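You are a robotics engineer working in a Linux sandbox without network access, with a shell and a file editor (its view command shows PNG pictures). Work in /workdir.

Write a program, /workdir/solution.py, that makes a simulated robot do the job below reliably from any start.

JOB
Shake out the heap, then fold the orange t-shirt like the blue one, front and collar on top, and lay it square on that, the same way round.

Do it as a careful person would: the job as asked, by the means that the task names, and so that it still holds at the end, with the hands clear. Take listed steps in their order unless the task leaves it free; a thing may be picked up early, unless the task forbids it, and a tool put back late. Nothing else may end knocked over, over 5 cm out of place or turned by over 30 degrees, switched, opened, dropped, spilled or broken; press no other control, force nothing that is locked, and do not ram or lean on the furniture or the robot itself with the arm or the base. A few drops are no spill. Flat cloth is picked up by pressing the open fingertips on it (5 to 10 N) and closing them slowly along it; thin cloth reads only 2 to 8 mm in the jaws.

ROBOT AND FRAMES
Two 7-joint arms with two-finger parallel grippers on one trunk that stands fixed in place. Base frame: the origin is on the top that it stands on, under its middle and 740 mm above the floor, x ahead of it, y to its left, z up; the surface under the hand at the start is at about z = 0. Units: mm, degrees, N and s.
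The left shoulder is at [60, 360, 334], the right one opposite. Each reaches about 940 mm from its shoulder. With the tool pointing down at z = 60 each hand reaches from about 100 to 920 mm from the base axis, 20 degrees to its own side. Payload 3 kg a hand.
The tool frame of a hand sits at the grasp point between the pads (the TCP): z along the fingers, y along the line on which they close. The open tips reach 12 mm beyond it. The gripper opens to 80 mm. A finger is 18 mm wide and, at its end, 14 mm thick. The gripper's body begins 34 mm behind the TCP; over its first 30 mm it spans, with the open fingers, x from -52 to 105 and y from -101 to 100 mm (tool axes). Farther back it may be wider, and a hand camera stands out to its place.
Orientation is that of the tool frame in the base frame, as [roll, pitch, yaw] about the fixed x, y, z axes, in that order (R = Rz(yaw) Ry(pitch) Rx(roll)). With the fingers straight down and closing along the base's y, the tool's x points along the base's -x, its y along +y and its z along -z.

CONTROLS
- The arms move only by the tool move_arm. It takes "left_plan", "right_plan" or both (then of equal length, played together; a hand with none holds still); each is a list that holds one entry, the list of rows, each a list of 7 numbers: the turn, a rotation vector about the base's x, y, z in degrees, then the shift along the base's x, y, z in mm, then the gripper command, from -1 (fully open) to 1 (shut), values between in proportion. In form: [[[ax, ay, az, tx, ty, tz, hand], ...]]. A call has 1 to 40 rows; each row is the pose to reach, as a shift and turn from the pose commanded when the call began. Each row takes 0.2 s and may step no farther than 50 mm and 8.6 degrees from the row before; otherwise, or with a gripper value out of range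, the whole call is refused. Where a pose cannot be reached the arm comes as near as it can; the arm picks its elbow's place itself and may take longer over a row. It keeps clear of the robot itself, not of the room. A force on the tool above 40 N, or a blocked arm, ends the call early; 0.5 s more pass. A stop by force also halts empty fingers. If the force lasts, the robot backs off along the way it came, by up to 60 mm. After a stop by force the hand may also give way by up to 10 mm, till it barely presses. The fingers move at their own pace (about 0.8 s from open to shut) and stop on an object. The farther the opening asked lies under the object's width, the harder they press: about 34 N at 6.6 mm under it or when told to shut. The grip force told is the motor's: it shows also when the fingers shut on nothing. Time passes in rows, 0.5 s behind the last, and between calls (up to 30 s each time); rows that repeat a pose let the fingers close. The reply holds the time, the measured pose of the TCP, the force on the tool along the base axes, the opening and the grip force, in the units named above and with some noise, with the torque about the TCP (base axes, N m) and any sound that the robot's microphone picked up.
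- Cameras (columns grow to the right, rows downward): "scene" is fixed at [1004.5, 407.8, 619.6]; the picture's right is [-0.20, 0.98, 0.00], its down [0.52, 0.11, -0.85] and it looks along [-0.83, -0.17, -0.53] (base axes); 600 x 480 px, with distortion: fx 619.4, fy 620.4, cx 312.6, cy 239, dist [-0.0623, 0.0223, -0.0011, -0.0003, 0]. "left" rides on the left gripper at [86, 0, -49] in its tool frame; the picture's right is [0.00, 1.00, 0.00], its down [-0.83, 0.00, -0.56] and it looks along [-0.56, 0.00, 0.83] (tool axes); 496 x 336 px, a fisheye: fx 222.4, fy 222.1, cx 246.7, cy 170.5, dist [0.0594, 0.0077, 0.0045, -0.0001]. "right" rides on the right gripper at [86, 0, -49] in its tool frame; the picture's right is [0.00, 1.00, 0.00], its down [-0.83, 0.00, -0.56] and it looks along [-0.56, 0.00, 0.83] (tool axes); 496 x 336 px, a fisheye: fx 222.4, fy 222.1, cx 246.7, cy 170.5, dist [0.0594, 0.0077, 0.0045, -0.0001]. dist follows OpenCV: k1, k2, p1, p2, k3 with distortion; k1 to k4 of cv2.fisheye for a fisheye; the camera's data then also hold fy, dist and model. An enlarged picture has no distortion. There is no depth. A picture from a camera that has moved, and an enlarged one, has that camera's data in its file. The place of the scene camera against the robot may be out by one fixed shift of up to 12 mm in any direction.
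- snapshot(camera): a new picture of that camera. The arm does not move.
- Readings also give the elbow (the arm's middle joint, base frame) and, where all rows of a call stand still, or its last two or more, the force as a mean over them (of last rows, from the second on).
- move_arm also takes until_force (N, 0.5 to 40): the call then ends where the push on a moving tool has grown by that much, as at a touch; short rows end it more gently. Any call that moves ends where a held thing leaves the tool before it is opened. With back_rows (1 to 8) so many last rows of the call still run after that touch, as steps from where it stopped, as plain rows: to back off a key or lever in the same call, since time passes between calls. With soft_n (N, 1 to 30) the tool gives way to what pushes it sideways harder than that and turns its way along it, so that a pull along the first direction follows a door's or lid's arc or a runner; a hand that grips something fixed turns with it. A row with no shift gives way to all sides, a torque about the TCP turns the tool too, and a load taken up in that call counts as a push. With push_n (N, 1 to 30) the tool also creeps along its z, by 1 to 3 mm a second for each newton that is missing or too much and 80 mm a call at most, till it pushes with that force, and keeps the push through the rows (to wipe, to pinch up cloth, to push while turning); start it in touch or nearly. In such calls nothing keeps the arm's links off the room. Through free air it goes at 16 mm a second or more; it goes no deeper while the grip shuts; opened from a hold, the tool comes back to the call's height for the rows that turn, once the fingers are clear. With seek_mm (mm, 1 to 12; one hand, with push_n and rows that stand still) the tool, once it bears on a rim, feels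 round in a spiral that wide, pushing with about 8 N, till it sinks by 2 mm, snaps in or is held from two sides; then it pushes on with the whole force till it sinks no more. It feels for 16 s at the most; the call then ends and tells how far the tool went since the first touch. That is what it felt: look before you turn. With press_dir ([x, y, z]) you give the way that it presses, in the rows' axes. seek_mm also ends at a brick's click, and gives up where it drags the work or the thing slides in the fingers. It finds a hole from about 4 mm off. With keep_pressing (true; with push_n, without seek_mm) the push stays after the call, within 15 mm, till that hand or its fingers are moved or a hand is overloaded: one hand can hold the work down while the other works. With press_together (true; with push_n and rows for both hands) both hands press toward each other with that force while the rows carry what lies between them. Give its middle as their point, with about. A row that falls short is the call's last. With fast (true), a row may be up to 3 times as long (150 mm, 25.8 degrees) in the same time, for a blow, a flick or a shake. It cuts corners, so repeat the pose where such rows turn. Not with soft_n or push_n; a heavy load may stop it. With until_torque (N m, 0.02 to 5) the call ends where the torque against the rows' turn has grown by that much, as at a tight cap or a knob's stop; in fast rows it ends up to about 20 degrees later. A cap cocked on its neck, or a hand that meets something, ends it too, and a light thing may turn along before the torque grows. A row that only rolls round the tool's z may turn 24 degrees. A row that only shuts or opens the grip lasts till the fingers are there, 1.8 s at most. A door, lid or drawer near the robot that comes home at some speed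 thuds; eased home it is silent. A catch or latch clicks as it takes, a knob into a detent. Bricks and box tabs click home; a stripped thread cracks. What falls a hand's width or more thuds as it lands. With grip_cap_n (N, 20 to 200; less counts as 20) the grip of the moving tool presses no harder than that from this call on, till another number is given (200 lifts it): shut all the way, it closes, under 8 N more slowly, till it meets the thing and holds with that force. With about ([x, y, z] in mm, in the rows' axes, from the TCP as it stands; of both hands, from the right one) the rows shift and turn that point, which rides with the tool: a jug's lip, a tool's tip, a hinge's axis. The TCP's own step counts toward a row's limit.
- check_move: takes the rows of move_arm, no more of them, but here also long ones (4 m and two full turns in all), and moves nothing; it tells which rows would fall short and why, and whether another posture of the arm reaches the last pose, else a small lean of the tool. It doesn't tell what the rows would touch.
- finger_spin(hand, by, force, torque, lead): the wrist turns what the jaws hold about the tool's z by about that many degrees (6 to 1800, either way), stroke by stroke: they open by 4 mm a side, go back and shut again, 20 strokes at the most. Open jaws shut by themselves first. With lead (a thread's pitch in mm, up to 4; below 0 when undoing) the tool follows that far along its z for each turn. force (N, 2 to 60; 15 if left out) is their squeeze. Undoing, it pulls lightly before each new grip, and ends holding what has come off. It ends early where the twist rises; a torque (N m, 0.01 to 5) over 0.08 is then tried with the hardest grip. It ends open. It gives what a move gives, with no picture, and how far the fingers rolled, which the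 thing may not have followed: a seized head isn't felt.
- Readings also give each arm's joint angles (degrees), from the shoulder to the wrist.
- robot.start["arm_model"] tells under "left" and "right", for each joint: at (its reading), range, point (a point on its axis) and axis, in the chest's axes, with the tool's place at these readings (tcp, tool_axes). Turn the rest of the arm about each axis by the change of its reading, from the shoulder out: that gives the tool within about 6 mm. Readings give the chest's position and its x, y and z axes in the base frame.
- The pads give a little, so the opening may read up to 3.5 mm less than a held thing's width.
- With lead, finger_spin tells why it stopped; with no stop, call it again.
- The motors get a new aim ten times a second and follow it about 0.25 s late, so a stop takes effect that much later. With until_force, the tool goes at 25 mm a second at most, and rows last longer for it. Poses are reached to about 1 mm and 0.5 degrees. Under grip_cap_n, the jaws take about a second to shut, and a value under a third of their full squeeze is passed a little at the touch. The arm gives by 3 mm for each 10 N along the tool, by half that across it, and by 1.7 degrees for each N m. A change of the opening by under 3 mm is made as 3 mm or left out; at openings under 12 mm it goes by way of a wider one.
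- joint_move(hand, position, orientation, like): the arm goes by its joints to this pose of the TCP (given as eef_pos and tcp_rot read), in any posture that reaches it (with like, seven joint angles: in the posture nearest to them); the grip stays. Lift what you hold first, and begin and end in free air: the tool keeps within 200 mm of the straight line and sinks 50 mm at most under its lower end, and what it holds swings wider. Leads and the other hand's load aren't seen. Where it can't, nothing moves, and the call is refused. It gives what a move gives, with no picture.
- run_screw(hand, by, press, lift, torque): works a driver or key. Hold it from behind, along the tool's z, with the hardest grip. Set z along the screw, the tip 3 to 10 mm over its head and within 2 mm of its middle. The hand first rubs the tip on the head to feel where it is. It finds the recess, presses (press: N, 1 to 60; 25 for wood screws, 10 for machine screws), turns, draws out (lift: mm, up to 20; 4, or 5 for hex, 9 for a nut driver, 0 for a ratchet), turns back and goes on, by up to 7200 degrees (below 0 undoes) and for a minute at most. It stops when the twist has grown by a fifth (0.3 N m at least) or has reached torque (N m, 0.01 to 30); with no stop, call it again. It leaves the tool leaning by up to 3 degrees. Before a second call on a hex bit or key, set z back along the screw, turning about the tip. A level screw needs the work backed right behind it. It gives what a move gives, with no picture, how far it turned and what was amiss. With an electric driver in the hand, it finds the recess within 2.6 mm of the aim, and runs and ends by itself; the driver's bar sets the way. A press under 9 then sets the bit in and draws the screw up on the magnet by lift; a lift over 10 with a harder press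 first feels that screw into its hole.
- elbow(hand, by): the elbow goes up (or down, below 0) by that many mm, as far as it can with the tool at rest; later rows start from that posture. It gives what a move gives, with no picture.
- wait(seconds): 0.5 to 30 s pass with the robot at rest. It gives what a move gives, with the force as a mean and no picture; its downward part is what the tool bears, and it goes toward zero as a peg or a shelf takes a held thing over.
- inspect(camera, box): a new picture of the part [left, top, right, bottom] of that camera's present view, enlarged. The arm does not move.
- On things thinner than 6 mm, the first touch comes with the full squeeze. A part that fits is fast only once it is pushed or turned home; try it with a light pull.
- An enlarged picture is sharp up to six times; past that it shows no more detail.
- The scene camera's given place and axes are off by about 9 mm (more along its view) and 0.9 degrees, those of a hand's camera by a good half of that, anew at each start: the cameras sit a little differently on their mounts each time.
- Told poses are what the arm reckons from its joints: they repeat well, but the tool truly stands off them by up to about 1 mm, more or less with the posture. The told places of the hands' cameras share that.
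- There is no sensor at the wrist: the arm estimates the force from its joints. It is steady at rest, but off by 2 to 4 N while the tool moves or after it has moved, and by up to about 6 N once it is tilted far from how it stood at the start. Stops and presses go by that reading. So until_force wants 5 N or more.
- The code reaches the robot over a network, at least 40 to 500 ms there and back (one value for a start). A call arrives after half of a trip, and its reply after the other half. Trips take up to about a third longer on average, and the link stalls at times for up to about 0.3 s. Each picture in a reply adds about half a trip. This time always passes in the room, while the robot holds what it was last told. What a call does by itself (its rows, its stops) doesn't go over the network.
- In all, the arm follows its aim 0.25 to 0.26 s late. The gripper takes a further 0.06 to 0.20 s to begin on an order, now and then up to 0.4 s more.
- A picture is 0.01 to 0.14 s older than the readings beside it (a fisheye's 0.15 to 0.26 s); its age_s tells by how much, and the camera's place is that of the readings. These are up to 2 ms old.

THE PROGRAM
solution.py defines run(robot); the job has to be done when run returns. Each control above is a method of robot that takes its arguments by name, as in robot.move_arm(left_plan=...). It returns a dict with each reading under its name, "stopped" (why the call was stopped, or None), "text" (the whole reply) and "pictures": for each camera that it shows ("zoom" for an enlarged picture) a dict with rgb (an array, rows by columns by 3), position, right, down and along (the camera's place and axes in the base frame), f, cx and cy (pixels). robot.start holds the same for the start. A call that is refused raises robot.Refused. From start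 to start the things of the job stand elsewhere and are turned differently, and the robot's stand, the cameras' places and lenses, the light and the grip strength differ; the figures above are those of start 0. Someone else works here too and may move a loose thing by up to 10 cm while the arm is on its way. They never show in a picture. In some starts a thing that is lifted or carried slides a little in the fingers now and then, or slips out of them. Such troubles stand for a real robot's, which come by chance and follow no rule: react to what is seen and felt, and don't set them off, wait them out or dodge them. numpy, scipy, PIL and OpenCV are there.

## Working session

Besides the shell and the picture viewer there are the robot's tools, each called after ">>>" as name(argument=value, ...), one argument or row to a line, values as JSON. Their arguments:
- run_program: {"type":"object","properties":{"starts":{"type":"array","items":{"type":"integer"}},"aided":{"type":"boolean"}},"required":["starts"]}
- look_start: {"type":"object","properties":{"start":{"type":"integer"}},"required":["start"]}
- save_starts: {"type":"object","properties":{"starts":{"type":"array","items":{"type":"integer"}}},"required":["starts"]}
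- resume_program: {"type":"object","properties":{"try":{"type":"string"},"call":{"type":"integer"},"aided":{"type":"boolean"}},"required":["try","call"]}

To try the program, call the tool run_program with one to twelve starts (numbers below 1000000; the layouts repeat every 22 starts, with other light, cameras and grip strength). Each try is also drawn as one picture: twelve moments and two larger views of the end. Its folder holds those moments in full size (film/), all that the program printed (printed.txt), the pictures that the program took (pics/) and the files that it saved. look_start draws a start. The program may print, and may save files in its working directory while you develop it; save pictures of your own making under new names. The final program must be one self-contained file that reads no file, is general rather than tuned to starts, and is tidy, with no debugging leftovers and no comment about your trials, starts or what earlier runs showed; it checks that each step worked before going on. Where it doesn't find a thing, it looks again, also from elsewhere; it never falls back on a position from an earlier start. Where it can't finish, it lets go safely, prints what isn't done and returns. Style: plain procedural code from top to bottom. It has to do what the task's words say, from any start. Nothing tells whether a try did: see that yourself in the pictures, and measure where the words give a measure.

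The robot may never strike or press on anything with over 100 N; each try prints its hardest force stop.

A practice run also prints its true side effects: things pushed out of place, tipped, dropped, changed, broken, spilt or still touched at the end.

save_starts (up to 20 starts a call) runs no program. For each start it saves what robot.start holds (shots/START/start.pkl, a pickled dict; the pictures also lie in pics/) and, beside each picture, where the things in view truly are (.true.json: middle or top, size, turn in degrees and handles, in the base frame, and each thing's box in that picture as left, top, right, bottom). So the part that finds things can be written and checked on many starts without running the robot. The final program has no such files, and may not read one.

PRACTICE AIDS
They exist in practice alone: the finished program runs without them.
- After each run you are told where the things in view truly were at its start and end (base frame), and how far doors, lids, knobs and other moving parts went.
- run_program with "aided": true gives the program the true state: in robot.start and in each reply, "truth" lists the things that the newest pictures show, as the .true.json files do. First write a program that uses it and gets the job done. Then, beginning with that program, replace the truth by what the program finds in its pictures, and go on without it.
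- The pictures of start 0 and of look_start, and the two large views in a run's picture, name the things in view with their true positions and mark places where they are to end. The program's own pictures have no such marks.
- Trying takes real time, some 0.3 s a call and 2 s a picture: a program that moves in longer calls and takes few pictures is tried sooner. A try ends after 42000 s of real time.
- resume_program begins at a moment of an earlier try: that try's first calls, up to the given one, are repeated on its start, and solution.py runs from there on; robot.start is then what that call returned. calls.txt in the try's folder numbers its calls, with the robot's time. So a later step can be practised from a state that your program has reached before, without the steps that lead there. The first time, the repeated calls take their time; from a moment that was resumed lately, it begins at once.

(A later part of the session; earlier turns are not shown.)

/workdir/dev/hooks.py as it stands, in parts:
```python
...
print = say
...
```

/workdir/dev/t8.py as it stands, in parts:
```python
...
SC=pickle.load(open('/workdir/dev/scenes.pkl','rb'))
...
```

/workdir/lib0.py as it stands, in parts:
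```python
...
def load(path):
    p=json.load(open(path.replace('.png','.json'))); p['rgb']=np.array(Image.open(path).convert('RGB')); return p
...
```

View /tmp/m.png

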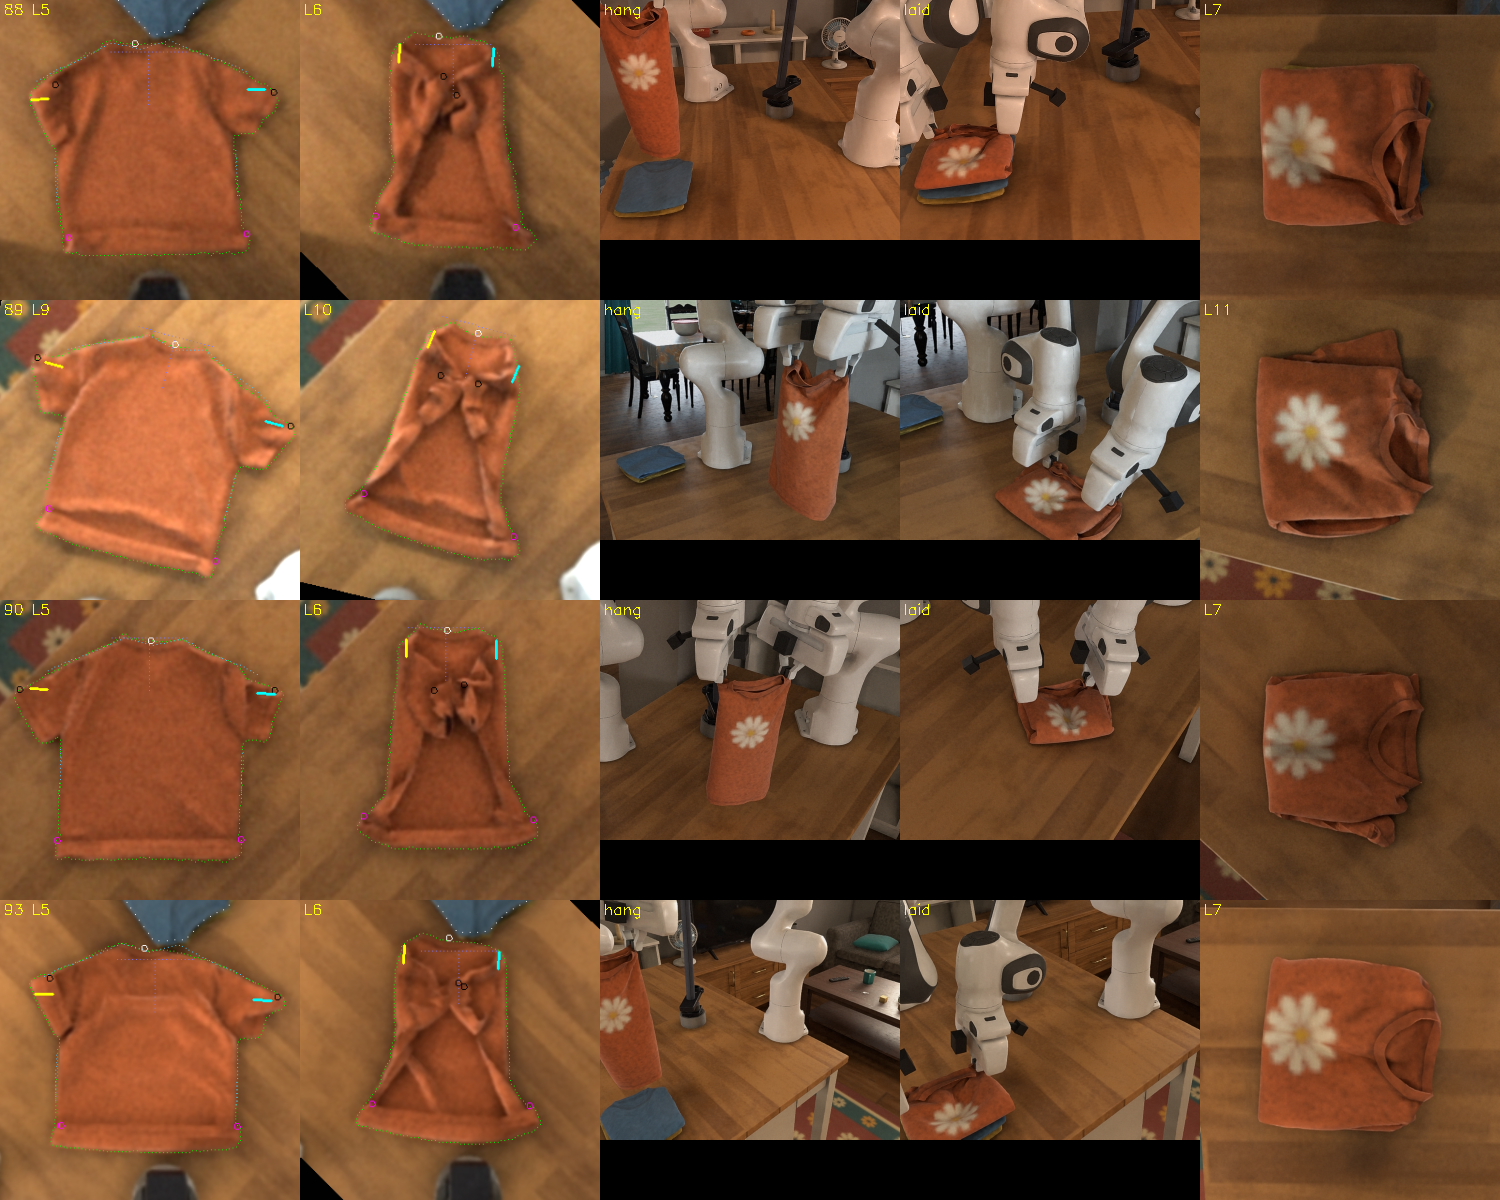

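```bash
cd /workdir && for d in runs/034_* runs/032_*; do echo "== $d"; grep -E "^   (hang|true|variant)" $d/log.txt | cut -c1-200; grep -B3 "^   hang" $d/log.txt | grep -E "widths|pinch" | cut -c1-230; done
```

```text
== runs/034_start100
   variant {'GATHER': 0, 'TWIST': 28, 'INSET': 25}
   hang [[[19, -6, 102], [45, -9, 87], [-22, 6, 324], [27, 87, 337], [-26, -20, 423], [-1, 0, 282]]]
   widths [[98, 96, 96], [76, 76, 83]] [[[-191, -9, 45], [-178, 107, 17], [-77, 4, 15], [-65, 23, 25], [-10, 17, 5], [-151, 12, 13]]]
   pinch t=369 c=145 l[252, 105, 16, -92, 0, 0] op 3.4 r[247, -47, 15, 88, 0, 0] op 1.6 [z16.7 F5 3.4] [z16.6 F6 1.6]
== runs/034_start102
   variant {'GATHER': 0, 'TWIST': 28, 'INSET': 25}
   hang [[[-20, 7, 99], [23, -51, 64], [21, -10, 290], [33, 2, 351], [-27, -8, 443], [-4, 1, 275]]]
   true [[[45, 20, 46], [72, -73, 45], [-63, -27, 51], [11, 29, 55], [86, -10, 43], [-23, 6, 56]]] [([494.0, -24.0, 30.0], 136.0)] (492,-23)@-134
   widths [[96, 98, 96], [71, 76, 76]] [[[-245, -131, 6], [-275, 119, 27], [-110, 44, 28], [-57, -10, 29], [-8, 18, 21], [-165, 5, 11]]]
   pinch t=211 c=98 l[367, 59, 15, -98, 1, 5] op 2.4 r[347, -91, 16, 82, 0, 0] op 3.1 [z16.5 F2 2.4] [z17.6 F6 3.1]
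== runs/034_start107
   variant {'GATHER': 22, 'TWIST': 0, 'INSET': 25}
   hang [[[45, -25, 98], [4, -29, 66], [52, -26, 278], [-16, 2, 344], [-31, -13, 418], [5, -3, 267]]]
   true [[[98, 16, 46], [54, -44, 52], [-43, -30, 71], [-7, 1, 71], [76, -10, 74], [-16, 0, 60]]] [([527.0, -8.0, 30.0], 139.0)] (526,-5)@-131
   widths [[90, 93, 91], [84, 86, 85]] [[[-277, -124, 12], [-262, 122, 11], [-55, 22, 28], [-84, 16, 19], [0, 2, 7], [-165, 2, 9]]]
   pinch t=208 c=94 l[372, 90, 16, -89, 0, 3] op 1.8 r[374, -59, 16, 91, 0, -6] op 3.7 [z17.8 F5 1.1] [z17.6 F4 1.8] [z17.4 F1 3.7]
== runs/034_start318
   variant {'GATHER': 22, 'TWIST': 0, 'INSET': 25}
   hang [[[38, 66, 27], [64, -49, 52], [-11, 5, 305], [62, 83, 264], [-37, -21, 379], [5, -10, 231]]]
   true [[[345, -229, 4], [197, -235, 4], [257, -158, 26], [326, -86, 18], [232, -237, 9], [237, -144, 17]]] [] (582,294)@-95
   widths [[86, 89, 89], [95, 95, 92]] [[[-286, -53, 23], [-303, 104, 34], [-78, 25, 16], [-70, -10, 23], [0, 7, 2], [-176, 1, 9]]]
   pinch t=323 c=146 l[565, 38, 17, -95, 1, 10] op 4.9 r[552, -116, 17, 85, -1, -10] op 2.3 [z17.9 F3 4.9] [z18.1 F4 2.3]
== runs/034_start88
   variant {'GATHER': 22, 'TWIST': 0, 'INSET': 31}
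   hang [[[32, -1, 98], [6, -20, 90], [-22, 1, 362], [-7, 9, 361], [-30, -29, 421], [7, -2, 284]]]
   true [[[82, 11, 56], [69, -12, 50], [4, 4, 76], [8, 16, 60], [79, -21, 68], [-6, 0, 56]]] [([537.0, -4.0, 30.0], 136.0)] (535,-2)@-134
   widths [[89, 90, 94], [85, 91, 90]] [[[-315, -100, 52], [-287, 122, 18], [-68, 5, 14], [-99, -15, 18], [-3, 9, 5], [-178, -1, 9]]]
   pinch t=208 c=94 l[371, 102, 16, -92, 0, 2] op 3.0 r[366, -48, 16, 88, 0, -6] op 3.7 [z16.9 F4 3.0] [z17.1 F3 3.7]
== runs/034_start89
   variant {'GATHER': 22, 'TWIST': 0, 'INSET': 31}
   hang [[[56, 96, 65], [28, -42, 51], [64, 3, 307], [30, 6, 308], [-37, -19, 368], [7, 9, 247]]]
   true [[[141, -393, 2], [152, -574, 9], [87, -485, 5], [111, -476, 5], [180, -489, 7], [72, -484, 14]]] [] (181,-554)@147
   widths [[88, 91, 90], [78, 87, 89]] [[[-303, -137, 25], [-299, 114, 18], [-84, 43, 17], [-82, -17, 28], [-4, 4, 2], [-179, 1, 9]]]
   pinch t=320 c=131 l[434, -51, 16, -112, 4, 9] op 4.4 r[379, -186, 16, 68, 0, 0] op 2.4 [z16.9 F4 4.4] [z17.3 F4 2.4]
== runs/034_start90
   variant {'GATHER': 0, 'TWIST': 28, 'INSET': 31}
   hang [[[50, 20, 44], [59, -69, 41], [-7, -6, 291], [29, 28, 281], [-22, -2, 398], [3, -9, 233]]]
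   true [[[255, -325, 13], [357, -465, 13], [217, -458, 5], [181, -408, 19], [286, -358, 6], [225, -434, 16]]] [] (313,-493)@133
   widths [[81, 83, 85], [90, 90, 93]] [[[-305, -140, 8], [-304, 131, 18], [-101, 22, 19], [-92, -26, 14], [-6, 3, 2], [-183, -3, 9]]]
   pinch t=224 c=97 l[583, 33, 16, -91, 0, 10] op 3.2 r[581, -111, 15, 89, 0, -10] op 2.2 [z17.6 F4 3.2] [z17.1 F2 1.0] [z17.1 F2 2.2]
== runs/034_start91
   variant {'GATHER': 22, 'TWIST': 0, 'INSET': 31}
== runs/034_start92
   variant {'GATHER': 0, 'TWIST': 28, 'INSET': 25}
== runs/034_start93
   variant {'GATHER': 0, 'TWIST': 28, 'INSET': 31}
   hang [[[-2, -9, 104], [22, -44, 91], [-23, 17, 348], [10, 3, 367], [-30, -8, 430], [2, -6, 283]]]
   true [[[56, -10, 53], [77, -59, 46], [16, -2, 51], [38, 20, 56], [98, -5, 51], [-7, -6, 55]]] [([514.0, -12.0, 30.0], 128.0)] (514,-12)@-142
   widths [[92, 94, 93], [86, 87, 88]] [[[-269, -131, 23], [-274, 122, 17], [-77, -10, 14], [-82, -20, 20], [-5, 7, 2], [-174, 0, 10]]]
   pinch t=220 c=91 l[361, 103, 15, -94, 0, 1] op 3.8 r[351, -48, 16, 86, 0, -5] op 3.0 [z16.6 F4 3.8] [z17.2 F3 3.0]
== runs/034_start95
   variant {'GATHER': 0, 'TWIST': 28, 'INSET': 31}
   hang [[[72, 42, 111], [22, -36, 93], [-8, 6, 337], [2, 15, 342], [-27, -13, 433], [1, -5, 287]]]
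   true [[[69, 73, 45], [74, -98, 12], [15, -5, 51], [4, 35, 59], [97, -20, 49], [-8, -6, 52]]] [([431.0, -2.0, 30.0], 134.0)] (430,-2)@-137
   widths [[96, 96, 96], [80, 75, 73]] [[[-167, -130, 6], [-183, 104, 20], [-59, 10, 26], [-58, -10, 17], [-1, 15, 8], [-143, 5, 13]]]
   pinch t=205 c=91 l[273, 95, 16, -93, 0, 0] op 4.1 r[266, -55, 15, 87, 0, 0] op 3.8 [z17.2 F5 4.1] [z16.5 F2 3.8]
== runs/034_start97
   variant {'GATHER': 22, 'TWIST': 0, 'INSET': 25}
== runs/032_start296
   hang [[[71, 51, 53], [63, -64, 52], [-5, 5, 328], [-12, 20, 314], [-19, -3, 393], [7, 0, 244]]]
   true [[[402, -247, 12], [149, -256, 2], [267, -219, 10], [300, -177, 11], [278, -272, 2], [272, -173, 13]]] [] (581,297)@-95
   widths [[93, 98, 98], [96, 98, 98]] [[[-329, -78, 26], [-303, 139, 13], [-74, 6, 16], [-86, -24, 14], [-15, 1, 4], [-179, -1, 9]]]
   pinch t=203 c=83 l[565, 83, 16, -89, 0, 10] op 4.4 r[568, -82, 16, 91, 0, -10] op 4.0 [z17.6 F3 4.4] [z17.0 F2 4.0]
== runs/032_start66
   hang [[[33, 8, 94], [77, -60, 96], [-13, -7, 352], [30, 71, 356], [-31, -8, 431], [11, -1, 285]]]
   true [[[74, 14, 64], [80, -102, 43], [30, -20, 52], [24, 71, 50], [85, -9, 78], [1, -6, 53]]] [([537.0, -4.0, 30.0], 136.0)] (536,-3)@-134
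   true [[[74, 14, 62], [78, -102, 42], [30, -20, 52], [24, 71, 50], [91, -4, 69], [1, -6, 53]]] [([537.0, -4.0, 30.0], 136.0)] (536,-3)@-134
   true [[[74, 14, 63], [74, -103, 40], [30, -20, 52], [24, 71, 50], [91, -4, 69], [1, -6, 53]]] [([537.0, -4.0, 30.0], 136.0)] (536,-3)@-134
   widths [[94, 97, 100], [85, 87, 87]] [[[-269, -137, 11], [-232, 85, 26], [-75, 15, 18], [-76, -28, 23], [-8, 1, 2], [-174, 0, 9]]]
   pinch t=266 c=125 l[319, 160, 15, -84, 0, 0] op 4.2 r[336, 7, 16, 96, 1, -9] op 3.1 [z16.4 F5 4.2] [z16.9 F2 3.1]
== runs/032_start67
   hang [[[67, 17, 58], [29, -68, 52], [63, -40, 290], [21, 15, 287], [-22, -8, 380], [5, -7, 240]]]
   true [[[247, -413, 13], [284, -639, 13], [216, -561, 5], [181, -492, 5], [273, -483, 2], [180, -521, 13]]] [] (186,-553)@147
   widths [[86, 92, 92], [91, 92, 94]] [[[-307, -141, 21], [-309, 128, 19], [-97, 52, 26], [-73, 1, 21], [-6, 0, 4], [-180, 0, 9]]]
   pinch t=266 c=125 l[439, -40, 16, -103, 2, 10] op 3.4 r[405, -189, 16, 77, 0, 0] op 3.9 [z17.2 F2 3.4] [z17.7 F8 3.9]
== runs/032_start68
== runs/032_start69
== runs/032_start71
== runs/032_start72
   hang [[[67, 50, 90], [23, -52, 85], [15, -1, 358], [33, 1, 335], [-25, -9, 429], [10, -3, 278]]]
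   true [[[97, 72, 51], [90, -83, 65], [-6, 6, 47], [2, 33, 46], [93, -13, 44], [-2, -2, 54]]] [([513.0, -7.0, 30.0], 146.0)] (514,-7)@-123
   true [[[98, 79, 54], [98, -93, 50], [-4, 5, 49], [6, 34, 46], [99, -9, 46], [0, -3, 52]]] [([515.0, -20.0, 30.0], 145.0)] (514,-7)@-123
   widths [[94, 96, 97], [85, 85, 91]] [[[-278, -136, 11], [-270, 126, 8], [-79, 21, 11], [-81, -6, 31], [-10, 5, 2], [-175, 5, 9]]]
   pinch t=268 c=124 l[358, 56, 15, -91, 0, 5] op 3.6 r[355, -96, 15, 89, 0, -1] op 2.9 [z16.6 F3 3.6] [z16.6 F4 2.9]
== runs/032_start73
   hang [[[-8, 1, 101], [50, -55, 107], [49, -112, 324], [24, 68, 336], [-32, 13, 437], [0, -5, 284]]]
   true [[[55, 4, 44], [50, -105, 24], [-41, -96, 8], [21, 43, 56], [50, 14, 94], [-19, -8, 52]]] [([431.0, -2.0, 30.0], 134.0)] (431,-1)@-136
   widths [[98, 91, 85], [83, 85, 89]] [[[-200, -36, 43], [-182, 124, 4], [-63, 34, 8], [-109, -34, 15], [-20, -9, 7], [-150, 5, 13]]]
   pinch t=317 c=138 l[266, 110, 15, -88, 0, 0] op 2.4 r[271, -41, 16, 92, 0, 0] op 2.7 [z16.6 F6 1.1] [z16.4 F5 2.4] [z16.7 F3 2.7]
== runs/032_start75
== runs/032_start78
== runs/032_start80
   hang [[[-3, 23, 111], [20, -100, 95], [56, -92, 326], [31, 11, 356], [-30, -1, 418], [2, -2, 285]]]
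   true [[[47, 22, 47], [57, -93, 24], [-32, -104, 1], [24, 6, 52], [25, -4, 64], [-18, 0, 52]]] [([491.0, -24.0, 30.0], 135.0)] (491,-25)@-135
   widths [[90, 82, 86], [87, 92, 93]] [[[-239, -125, 14], [-218, 124, 19], [-36, 9, 13], [-62, -14, 36], [8, 2, 4], [-149, 0, 12]]]
   pinch t=454 c=203 l[316, 65, 16, -86, 0, 0] op 2.9 r[326, -82, 17, 94, 0, 0] op 4.0 [z17.8 F6 0.0] [z17.9 F6 2.9] [z18.0 F6 4.0]
== runs/032_start85
   hang [[[52, 29, 94], [7, -50, 89], [6, 13, 333], [21, -16, 343], [-32, -9, 436], [7, -1, 281]]]
   true [[[87, 74, 65], [79, -98, 44], [4, -1, 49], [26, 5, 55], [37, -9, 63], [-8, -1, 53]]] [([527.0, -8.0, 30.0], 139.0)] (525,-6)@-132
   widths [[87, 94, 103], [81, 85, 86]] [[[-290, -137, 30], [-269, 124, 13], [-69, 14, 15], [-71, -28, 25], [-2, -3, 2], [-174, 2, 9]]]
   pinch t=356 c=164 l[365, 95, 15, -94, 0, 2] op 3.6 r[353, -52, 15, 86, 0, -4] op 2.3 [z16.4 F4 3.6] [z16.9 F0 1.3] [z16.3 F2 2.3]
```

```bash
cd /workdir && cat dev/t8.py dev/t7.py && python3 dev/t8.py
```

```text
import pickle,sys,numpy as np,cv2
sys.path.insert(0,'/workdir')
from lib0 import grid
G={}; exec(open('/workdir/dev/core.py').read(),G); globals().update(G)
SC=pickle.load(open('/workdir/dev/scenes.pkl','rb'))
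ims=[]
for L in map(int,sys.argv[1:]):
    scene.update(SC[L])
    im=np.zeros(GRID.shape+(3,),'u1'); im[outside(scene['table'],GRID)<0]=(130,90,55); im[off_pile(GRID)<0]=(50,80,160)
    both=(awkward('left',GRID)<1)&(awkward('right',GRID)<1); im[both]+=np.array([0,40,0],'u1')
    for s in SHOULDER.values(): im[abs(GRID-s)<105]=200
    im[abs(GRID)<55]=200
    im[abs(GRID-place(scene['pile'],70))<12]=255
    im[abs(GRID-SC[L]['heap'])<30]=(255,120,0)
    im[(GRID.real%100==0)&(GRID.imag%100==0)]=255
    ims.append(cv2.putText(np.ascontiguousarray(im[::-1,::-1]),str(L),(5,25),0,.8,(255,255,0),2))
grid(ims,2)
# hem-lay candidates per layout
import pickle,sys,numpy as np
G={}; exec(open('/workdir/dev/core.py').read(),G); globals().update(G)
SC=pickle.load(open('/workdir/dev/scenes.pkl','rb'))
now.update({h:PARK[h].copy() for h in HANDS})
for L in map(int,sys.argv[1:]):
    scene.update({k:v for k,v in SC[L].items()})
    frame, laid, c0 = toward_trunk(HEM_DROP - 6)
    c1=crowding(frame, [5, 16 + 76j, -50 + 175j, -100 + 205j, -170 + 185j, -250 + 145j]); c2= pair_cost(frame, -40 + 72j)
    c3= sum(np.minimum(*(awkward(h, place(frame, -102 + s)) for h in HANDS)) for s in (160j, -160j))
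    cost=c0+c1+c2+c3
    print(L,'pile',np.round(scene['pile'][0]),round(np.angle(scene['pile'][1],deg=True)))
    def way(k):
        away, far = frame[1][k, None], laid[k, None]
        back = np.array([-20, -20, 5, 0, 0, 0]) + far * np.array([0, 0, 0, 0.5, 1, 1])
        z = np.minimum(HEM_DROP - back + [95, 50, 0, 0, 0, 0], [np.inf] * 5 + [45])
        return holding(HANDS, frame[0][k, None] - away * back, z, pair_angle(away*1j), HEM_SPAN+0*back)
    ks=np.argsort(cost)[:1600]; sp=room(way(ks),PARK).min(-1); n=0
    for i,k in enumerate(ks):
        if i<2 or (sp[i]>6 and n<4):
            n+=sp[i]>6; print('  ',i,np.round(frame[0][k]),round(np.angle(frame[1][k],deg=True)),'laid',laid[k],'cost',round(cost[k]),'=',round(c0[k]),round(c1[k]),round(c2[k]),round(c3[k]),'spare',round(sp[i]))Traceback (most recent call last):
  File "/workdir/dev/t8.py", line 17, in <module>
    grid(ims,2)
    ~~~~^^^^^^^
  File "/workdir/lib0.py", line 25, in grid
    h=max(i.shape[0] for i in ims);w=max(i.shape[1] for i in ims)
ValueError: max() iterable argument is empty
```

View /tmp/m.png

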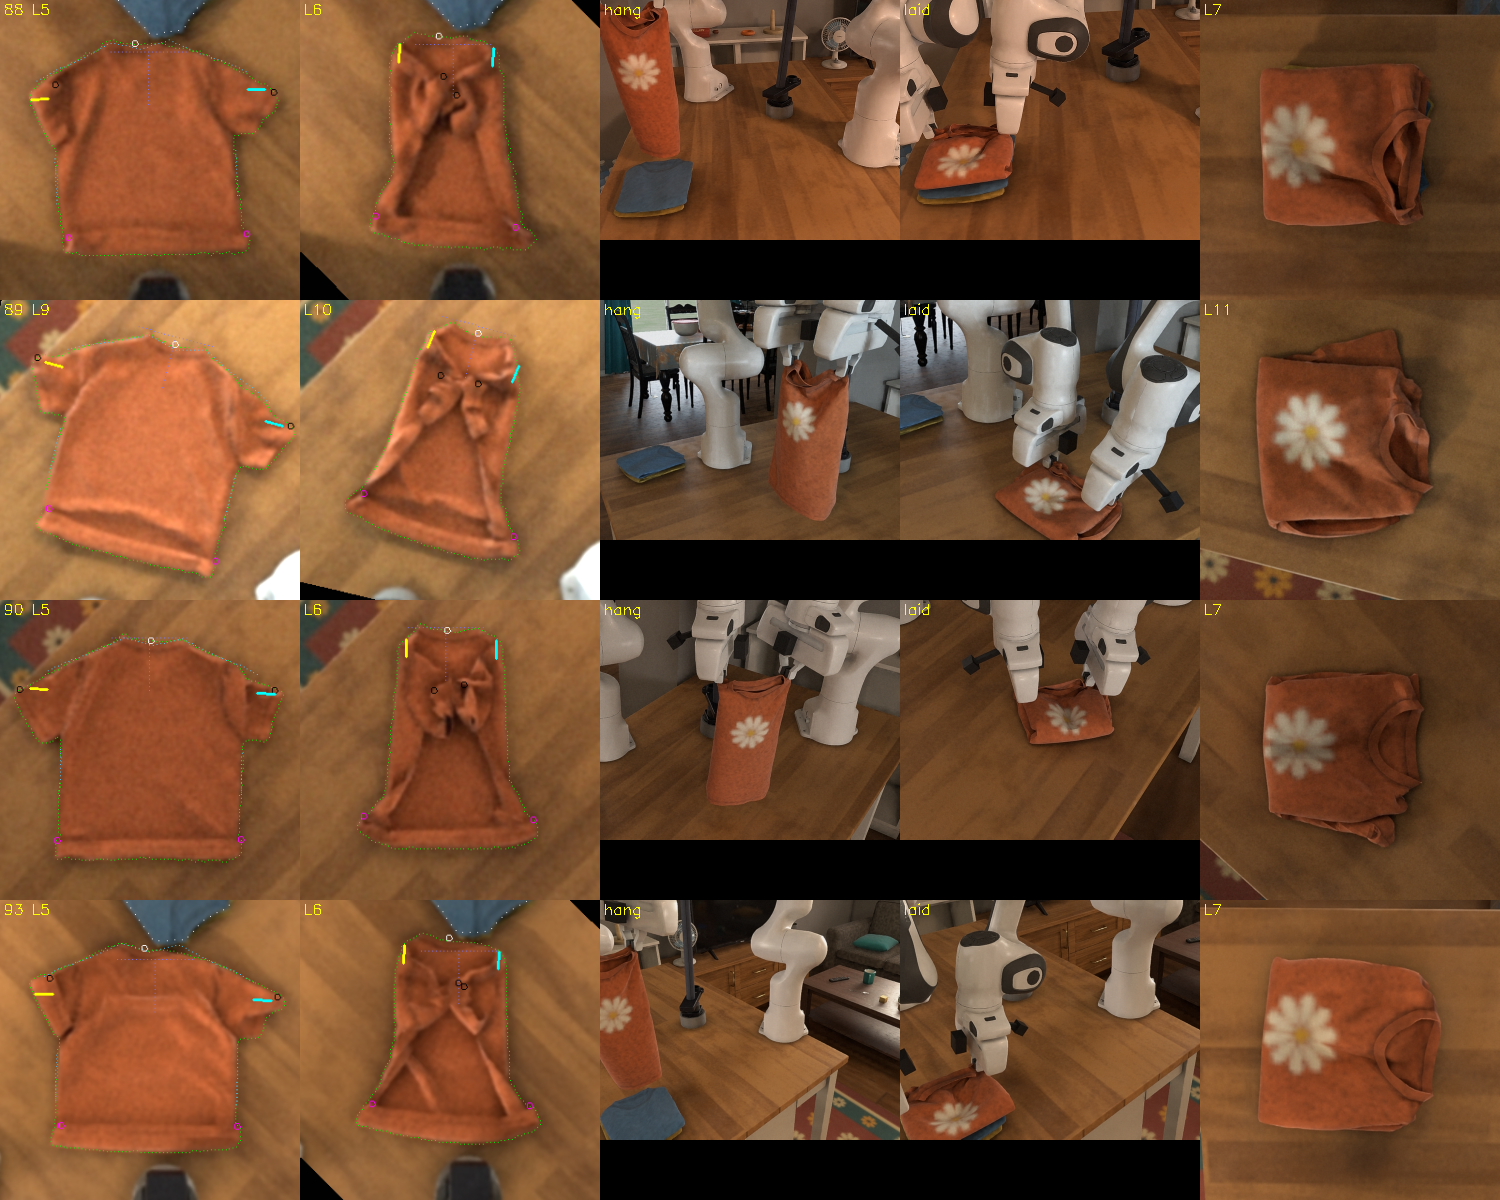

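```bash
cd /workdir && python3 -c "
import pickle; SC=pickle.load(open('dev/scenes.pkl','rb')); print(sorted(SC))" && sed -i 's/^grid(ims,2)/grid([cv2.resize(i,None,fx=.6,fy=.6,interpolation=cv2.INTER_AREA) for i in ims],4)/' dev/t8.py && python3 dev/t8.py $(python3 -c "
import pickle; SC=pickle.load(open('dev/scenes.pkl','rb')); print(*sorted(SC))")
```

```text
[0, 1, 2, 3, 5, 6, 7, 9, 10, 12, 14, 19]
```

View /tmp/m.png

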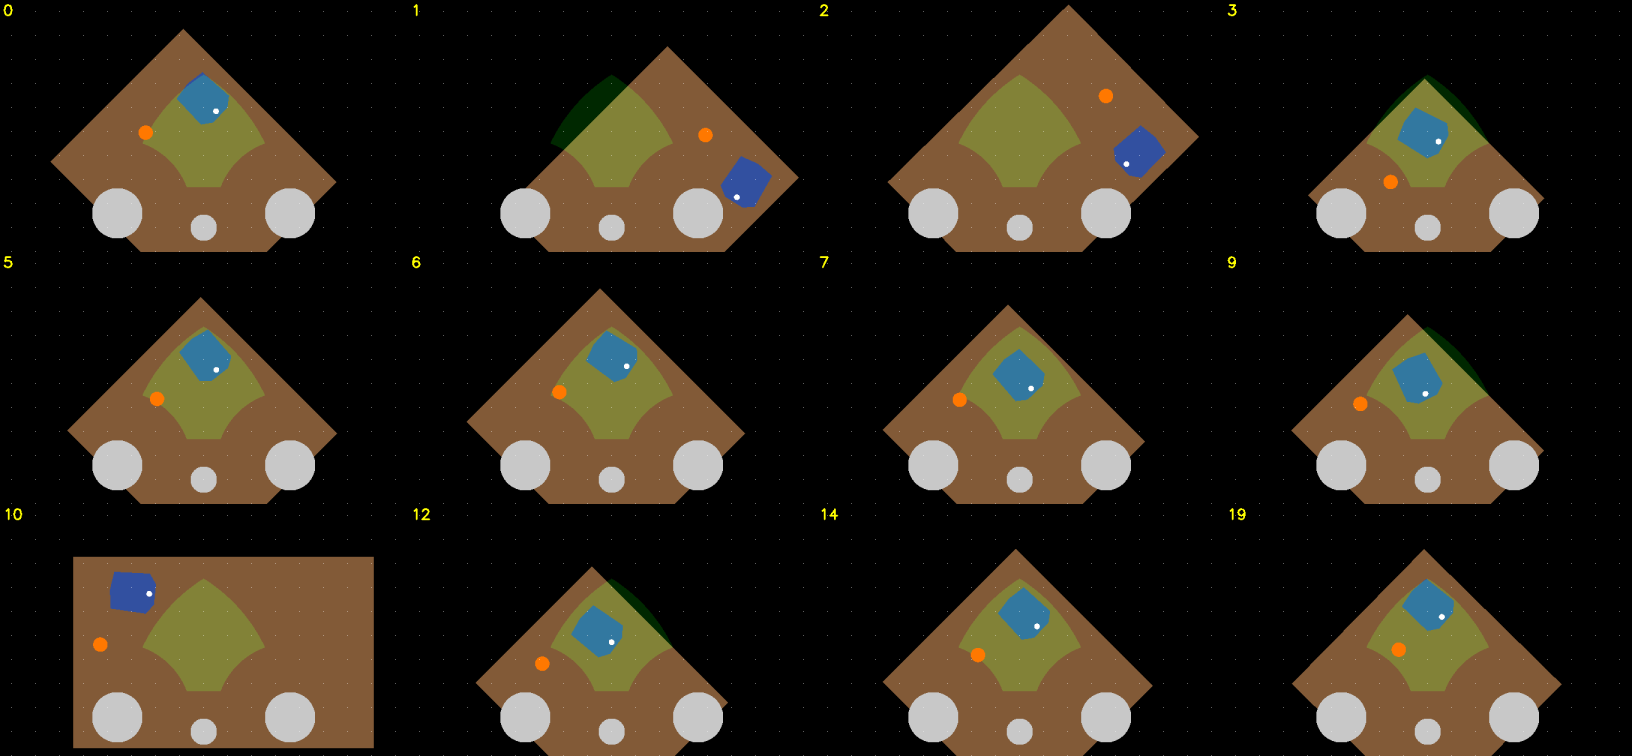

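```bash
cd /workdir && cut -c1-260 runs/034_start92/log.txt | sed -n 18,60p; cat sheet2.py; python3 sheet2.py 034 92,91,97,100 hem,sleeve,sleeveX 300
```

```text
   fit 70 0.99 (486,24)@4
   pinch t=128 c=59 l[430, 144, 14, -84, 0, 0] op 3.5 r[454, -99, 15, 96, 0, 0] op 3.6 [z15.6 F2 3.5] [z15.8 F1 3.6]
   laid hem (493,-218)@-45 t=138 c=62 l[351, 106, 22, -135, 0, 0] op 2.9 r[169, -76, 22, 45, 0, 0] op 3.6
L5 t=147 c=67 real=1018 step=hem mid (373,-97) area 109 print 0 whole True held []
   fit 87 0.91 (511,-210)@-41
   top (6,19)@4 True [[165, 196, 189], [164, 223, 209]]
   widths [[165, 196, 189], [164, 223, 209]] [[[-353, -140, 16], [-295, 133, 12], [-81, 199, 14], [-79, -215, 6], [-1, -3, 6], [-178, -1, 5]]]
step broken off: the right hand holds no cloth
   recover t=170 c=78 l[380, 640, 340, -50, 0, 0] op 33.9 r[553, -30, 34, 139, 0, 0] op 27.9 ['[z32.1 F2 STOP', '0.0]', '[z32.4 F4 STOP', '0.0]', '[z32.3 F3 STOP', '0.0]']
   pile (610,101)@-134 []
L6 t=176 c=83 real=1138 step=sleeveX mid (371,-98) area 108 print 0 whole True held []
   widths [[161, 181, 185], [164, 225, 209]] [[[-353, -140, 16], [-295, 133, 12], [-80, 185, 12], [-79, -215, 6], [-1, -3, 6], [-178, -1, 5]]]
step broken off: the right hand holds no cloth
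   recover t=197 c=94 l[380, 640, 340, -50, 0, 0] op 33.9 r[543, -41, 30, 139, 0, 0] op 27.9 ['[z31.1 F2 STOP', '0.0]', '[z30.3 F3 STOP', '0.0]', '[z28.0 F1 STOP', '0.0]']
L7 t=202 c=99 real=1302 step=sleeveX mid (371,-98) area 109 print 0 whole True held []
   widths [[161, 182, 185], [164, 225, 209]] [[[-353, -140, 16], [-295, 133, 12], [-82, 185, 13], [-79, -215, 6], [-1, -3, 6], [-178, -1, 5]]]
step broken off: the right hand holds no cloth
   recover t=223 c=110 l[380, 640, 340, -50, 0, 0] op 33.9 r[545, -40, 34, 139, 0, 0] op 27.9 ['[z32.1 F3 STOP', '0.0]', '[z32.7 F1 STOP', '0.0]', '[z32.7 F2 STOP', '0.0]']
   pile (596,86)@-130 []
L8 t=228 c=115 real=1463 step=sleeveX mid (368,-100) area 107 print 0 whole True held []
   widths [[150, 159, 162], [164, 225, 209]] [[[-353, -140, 16], [-295, 133, 12], [-70, 158, 15], [-79, -215, 6], [-1, -3, 6], [-178, -3, 5]]]
step broken off: the right hand holds no cloth
   recover t=250 c=126 l[380, 640, 340, -50, 0, 0] op 33.9 r[530, -57, 34, 139, 0, 0] op 27.9 ['[z32.2 F3 STOP', '0.0]', '[z32.6 F1 STOP', '0.0]', '[z32.4 F1 STOP', '0.0]']
   pile (582,68)@-128 []
L9 t=255 c=131 real=1643 step=sleeveX mid (362,-102) area 103 print 0 whole True held []
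   widths [[123, 131, 133], [164, 223, 209]] [[[-353, -140, 16], [-295, 133, 12], [-69, 129, 14], [-79, -215, 6], [-1, -4, 4], [-178, -6, 6]]]
   pinch t=270 c=136 l[356, 92, 15, -90, 0, 0] op 3.8 [z16.3 F4 3.8]
   laid line (277,-49)@-112 t=280 c=139 l[380, 200, 150, -112, 0, 0] op 3.6
L10 t=283 c=142 real=1826 step=line mid (337,50) area 46 print 0 whole False held ['left']
L11 t=291 c=146 real=1861 step=line mid (341,55) area 49 print 0 whole False held []
   pinch t=303 c=150 r[291, -74, 15, 90, 0, 0] op 2.1 [z16.3 F2 2.1]
   laid line (277,49)@112 t=313 c=153 r[380, -200, 150, 112, 0, 0] op 2.1
L12 t=316 c=156 real=2053 step=line mid (323,-40) area 40 print 0 whole False held ['right']
   pinch t=327 c=160 l[298, 125, 15, -90, 0, 0] op 3.2 [z16.1 F2 3.2]
   laid tips (448,10)@7 t=336 c=163 l[243, 114, 100, -82, 4, -1] op 3.2 r[277, -144, 100, 98, 4, 1] op 2.1
L13 t=341 c=167 real=2245 step=tips mid (337,-22) area 46 print 12 whole False held ['right']
   fit 70 0.65 (421,-76)@-20
   fit 79 0.81 (367,-163)@-46
   fit 78 0.51 (455,86)@8
   pinch t=353 c=171 l[434, 49, 14, -120, 0, 0] op 3.6 [z15.6 F1 3.6]
   laid tips (450,0)@0 t=361 c=174 l[260, 130, 100, -90, 4, -1] op 3.5 r[260, -130, 100, 90, 4, 1] op 2.1
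time limit
end t=364 c=175 real=2360
# sheet2.py <try> <starts,comma> [steps,comma] [size]: looks with a pinch drawn or of the given steps, cropped
from lib0 import *
import glob,sys,re
T=sys.argv[1]; S=int(sys.argv[4]) if len(sys.argv)>4 else 200; ims=[]; n=1600//S
for s in sys.argv[2].split(','):
    d=f'runs/{T}_start{s}'; txt=open(d+'/log.txt').read(); r=[]
    for m in re.finditer(r'^L(\d+) .*step=(\w+).*\n((?:   .*\n)*)',txt,re.M):
        if 'pinch' not in m[3] or (len(sys.argv)>3 and sys.argv[3] and m[2] not in sys.argv[3].split(',')): continue
        i=np.array(Image.open(f'{d}/v_{int(m[1]):02d}.png').convert('RGB'))[45:-45,45:-45]
        f=re.findall(r'fit \d+ ([\d.]+)',m[3])
        r.append(cv2.putText(cv2.resize(i,(S,S),interpolation=cv2.INTER_AREA),('' if r else s+' ')+f'L{m[1]} {m[2]} '+' '.join(x[1:] for x in f),(3,14),0,.42,(255,255,0),1))
    ims+=r+[np.zeros((S,S,3),'u1')]*(-len(r)%n)
grid(ims,n)
```

View /tmp/m.png

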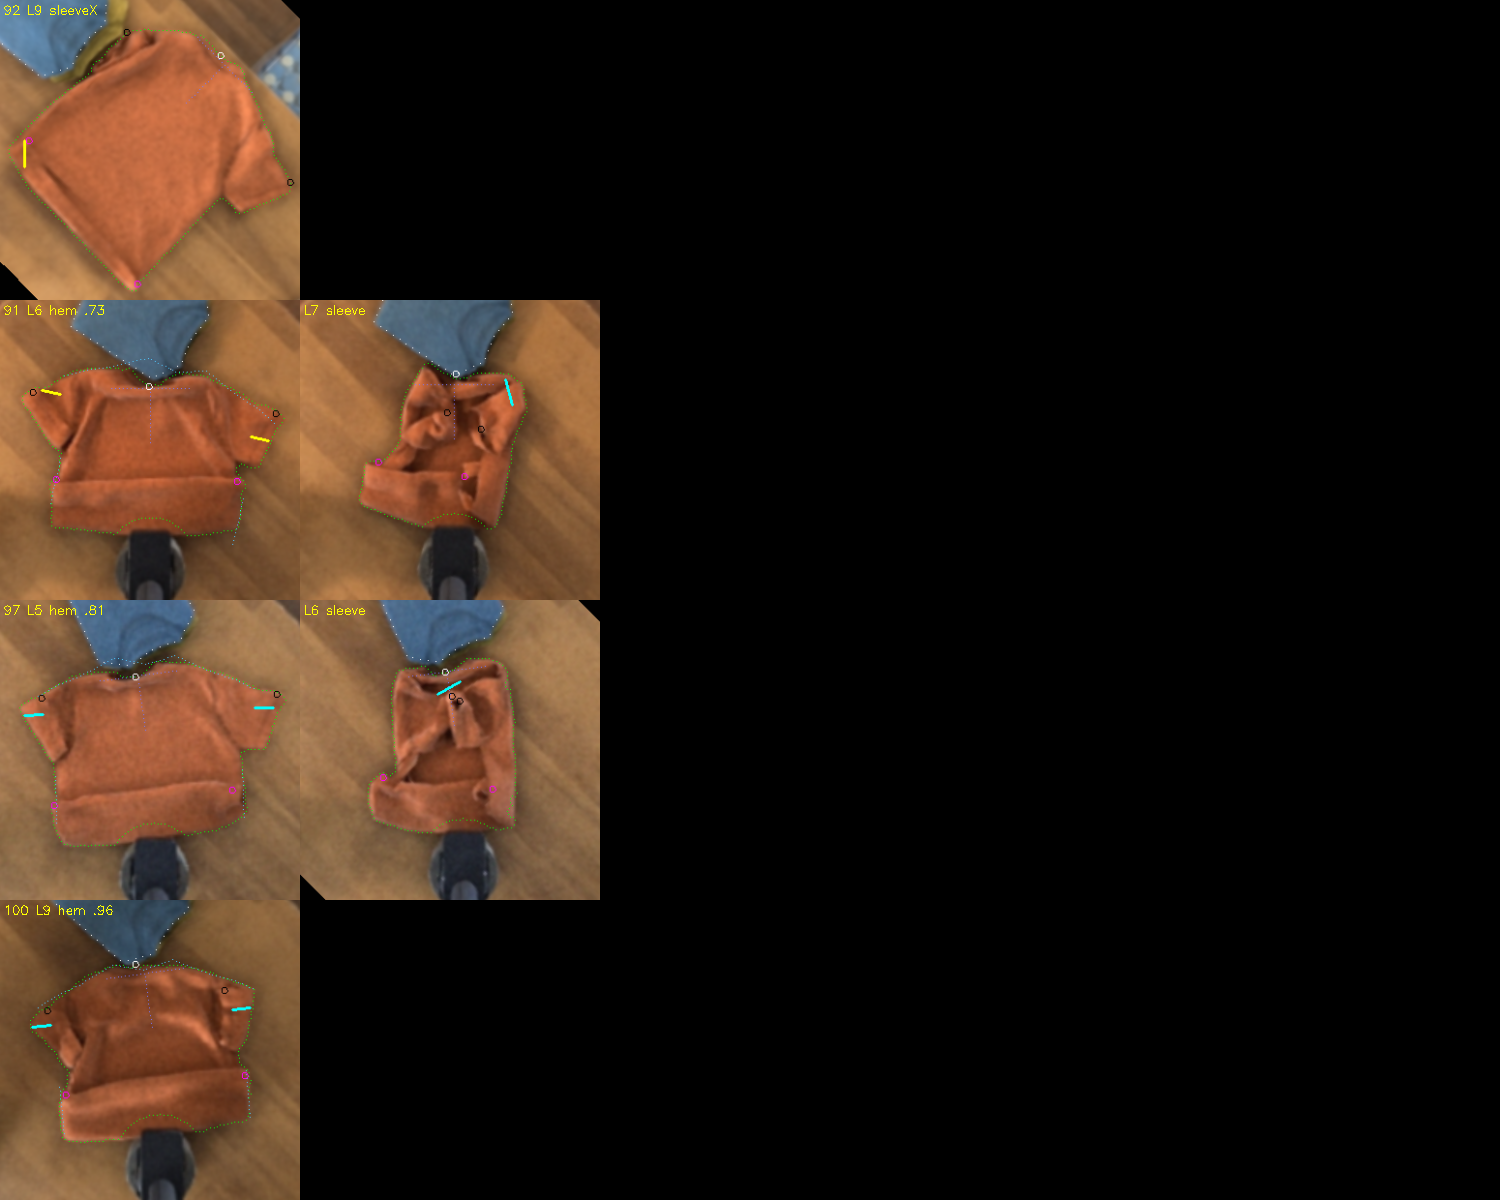

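```bash
cd /workdir && ls runs/034_start100 | head -30 | tr '\n' ' '; cut -c1-330 runs/034_start100/log.txt | sed -n 1,32p; head -c 1500 runs/034_start100/calls.txt
```

```text
calls.txt film film.png log.txt pics printed.txt s_01.pkl s_02.pkl s_03.pkl s_04.pkl s_05.pkl s_06.pkl s_07.pkl s_08.pkl s_09.pkl s_10.pkl s_11.pkl solution.py v_01.png v_02.png v_03.png v_04.png v_05.png v_06.png v_07.png v_08.png v_09.png v_10.png v_11.png x_01hang.png survey t=22 c=15 (277.831415420023+290.4021864211737j) ('(415,57)@-128', 41, [550.0, 257.0, 257.0, 426.0], [[1.2, 1.0, 4.7, 0.3, 0.3, -0.2], [1.4, -1.4, -3.7, 0.0, 0.2, 0.1]])
   variant {'GATHER': 0, 'TWIST': 28, 'INSET': 25}
   pile (413,61)@-128 []
L1 t=35 c=19 real=42 step=start mid (279,290) area 27 print 1075 whole True held []
   pinch t=48 c=23 l[358, 268, 18, -30, 0, 0] op 5.8 [z18.9 F9 5.8]
   laid line (295,-134)@-60 t=60 c=26 l[160, 100, 150, -60, 13, -5] op 5.6
   pile (412,54)@-126 [([415.0, 55.0, 30.0], 143.0), ([418.0, 45.0, 10.0], 140.0)]
L2 t=63 c=29 real=297 step=line mid (152,66) area 38 print 1856 whole True held ['left']
L3 t=72 c=33 real=348 step=line mid (151,69) area 39 print 0 whole True held []
   pinch t=86 c=37 r[197, -88, 15, 90, 0, 0] op 5.2 [z16.3 F1 5.2]
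   laid line (197,29)@112 t=96 c=40 r[300, -220, 150, 112, 10, 2] op 4.9
L4 t=101 c=43 real=587 step=line mid (217,-79) area 33 print 0 whole False held ['right']
   pinch t=114 c=47 l[159, 68, 15, -105, 0, 0] op 4.9 [z16.5 F4 4.9]
step broken off: stopped in row 4 (right hand): the arm was blocked (forearm on something outside); the commanded pose is now the measured one
   recover t=116 c=48 l[167, 76, 181, -100, 2, 0] op 4.9 r[283, -229, 257, 109, 8, 2] op 4.9 ['[z16.5 F4', '4.9]']
step broken off: stopped in row 3 (right hand): the arm was blocked (forearm on something outside); the commanded pose is now the measured one
   recover t=121 c=51 l[168, 76, 229, -98, 2, 0] op 4.7 r[285, -229, 254, 109, 7, 2] op 33.8 ['[z16.5 F4', '4.9]']
L5 t=132 c=57 real=887 step=lineX mid (170,17) area 38 print 0 whole True held []
   pinch t=155 c=62 r[257, -116, 14, 120, 0, 0] op 4.7 [z15.7 F1 4.7]
   laid line (197,29)@112 t=165 c=65 r[300, -220, 150, 112, 10, 2] op 4.7
L6 t=170 c=68 real=1235 step=line mid (225,-82) area 39 print 0 whole False held ['right']
   pinch t=182 c=72 l[140, 66, 16, -120, 0, 0] op 4.9 [z16.7 F5 4.9]
   laid tips (289,-10)@7 t=191 c=75 l[123, 99, 140, -82, 17, -7] op 4.7 r[157, -159, 140, 98, 28, 10] op 4.7
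L7 t=197 c=79 real=1660 step=tips mid (202,-36) area 60 print 1344 whole False held ['right']
   fit 70 0.98 (302,-14)@11
L8 t=209 c=84 real=1706 step=tips mid (204,-30) area 58 print 0 whole True held []
   fit 70 0.99 (302,-13)@11
   pinch t=229 c=91 l[239, 96, 15, -80, 0, 0] op 2.9 r[280, -143, 14, 100, 0, 0] op 4.3 [z16.1 F3 2.9] [z15.3 F1 4.3]
   laid hem (288,23)@7 t=240 c=94 l[93, 127, 166, -82, 27, -13] op 2.9 r[127, -127, 166, 98, 24, 10] op 4.1
L9 t=255 c=100 real=2044 step=hem mid (171,16) area 72 print 0 whole True held []
   fit 87 0.96 (307,27)@5
   top (18,1)@-3 True [[161, 182, 155], [169, 161, 154]]
1 2.6 s joint_move
2 5.1 s joint_move
3 6.5 s wait
4 6.9 s snapshot
5 7.5 s snapshot
6 10.8 s joint_move
7 14.0 s joint_move
8 15.4 s wait
9 15.8 s snapshot
10 16.4 s snapshot
11 19.1 s joint_move
12 21.7 s joint_move
13 23.1 s wait
14 23.5 s snapshot
15 24.0 s snapshot
16 31.8 s joint_move
17 34.7 s joint_move
18 36.0 s wait
19 36.5 s snapshot
20 39.6 s joint_move
21 40.9 s move_arm
22 43.7 s move_arm
23 47.6 s move_arm
24 51.0 s move_arm
25 56.2 s move_arm
26 59.9 s move_arm
27 63.3 s joint_move
28 64.7 s wait
29 65.1 s snapshot
30 68.4 s move_arm
31 72.3 s joint_move
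32 73.7 s wait
33 74.1 s snapshot
34 77.4 s joint_move
35 78.9 s move_arm
36 81.7 s move_arm
37 85.9 s move_arm
38 88.5 s move_arm
39 92.2 s move_arm
40 95.9 s move_arm
41 101.1 s joint_move
42 102.5 s wait
43 103.0 s snapshot
44 106.2 s joint_move
45 107.6 s move_arm
46 110.3 s move_arm
47 113.8 s move_arm
48 115.6 s move_arm
49 117.5 s wait
50 119.4 s move_arm
51 120.8 s move_arm
52 122.2 s wait
53 125.8 s move_arm
54 128.5 s joint_move
55 132.3 s joint_move
56 133.7 s wait
57 134.2 s snapshot
58 138.7 s joint_move
59 142.3 s joint_move
60 143.7 s move_arm
61 146.5 s move_arm
62 155.0 s move_arm
63 157.8 s move_arm
64 161.5 s move_arm
65 165.4 s move_arm
66 169.8 s joint_move
67 171.2 s wait
68 171.6 s snapshot
69 174.8 s joint_move
70 176.1 s move_arm
71 178.9 s move_arm
72 182.2 s move_arm
73 184.8 s move_arm
74 188.1 s move_arm
75 191.2 s move_arm
76 194.3 s move_arm
77 197.0 s joint_move
78 198.4 s wait
```

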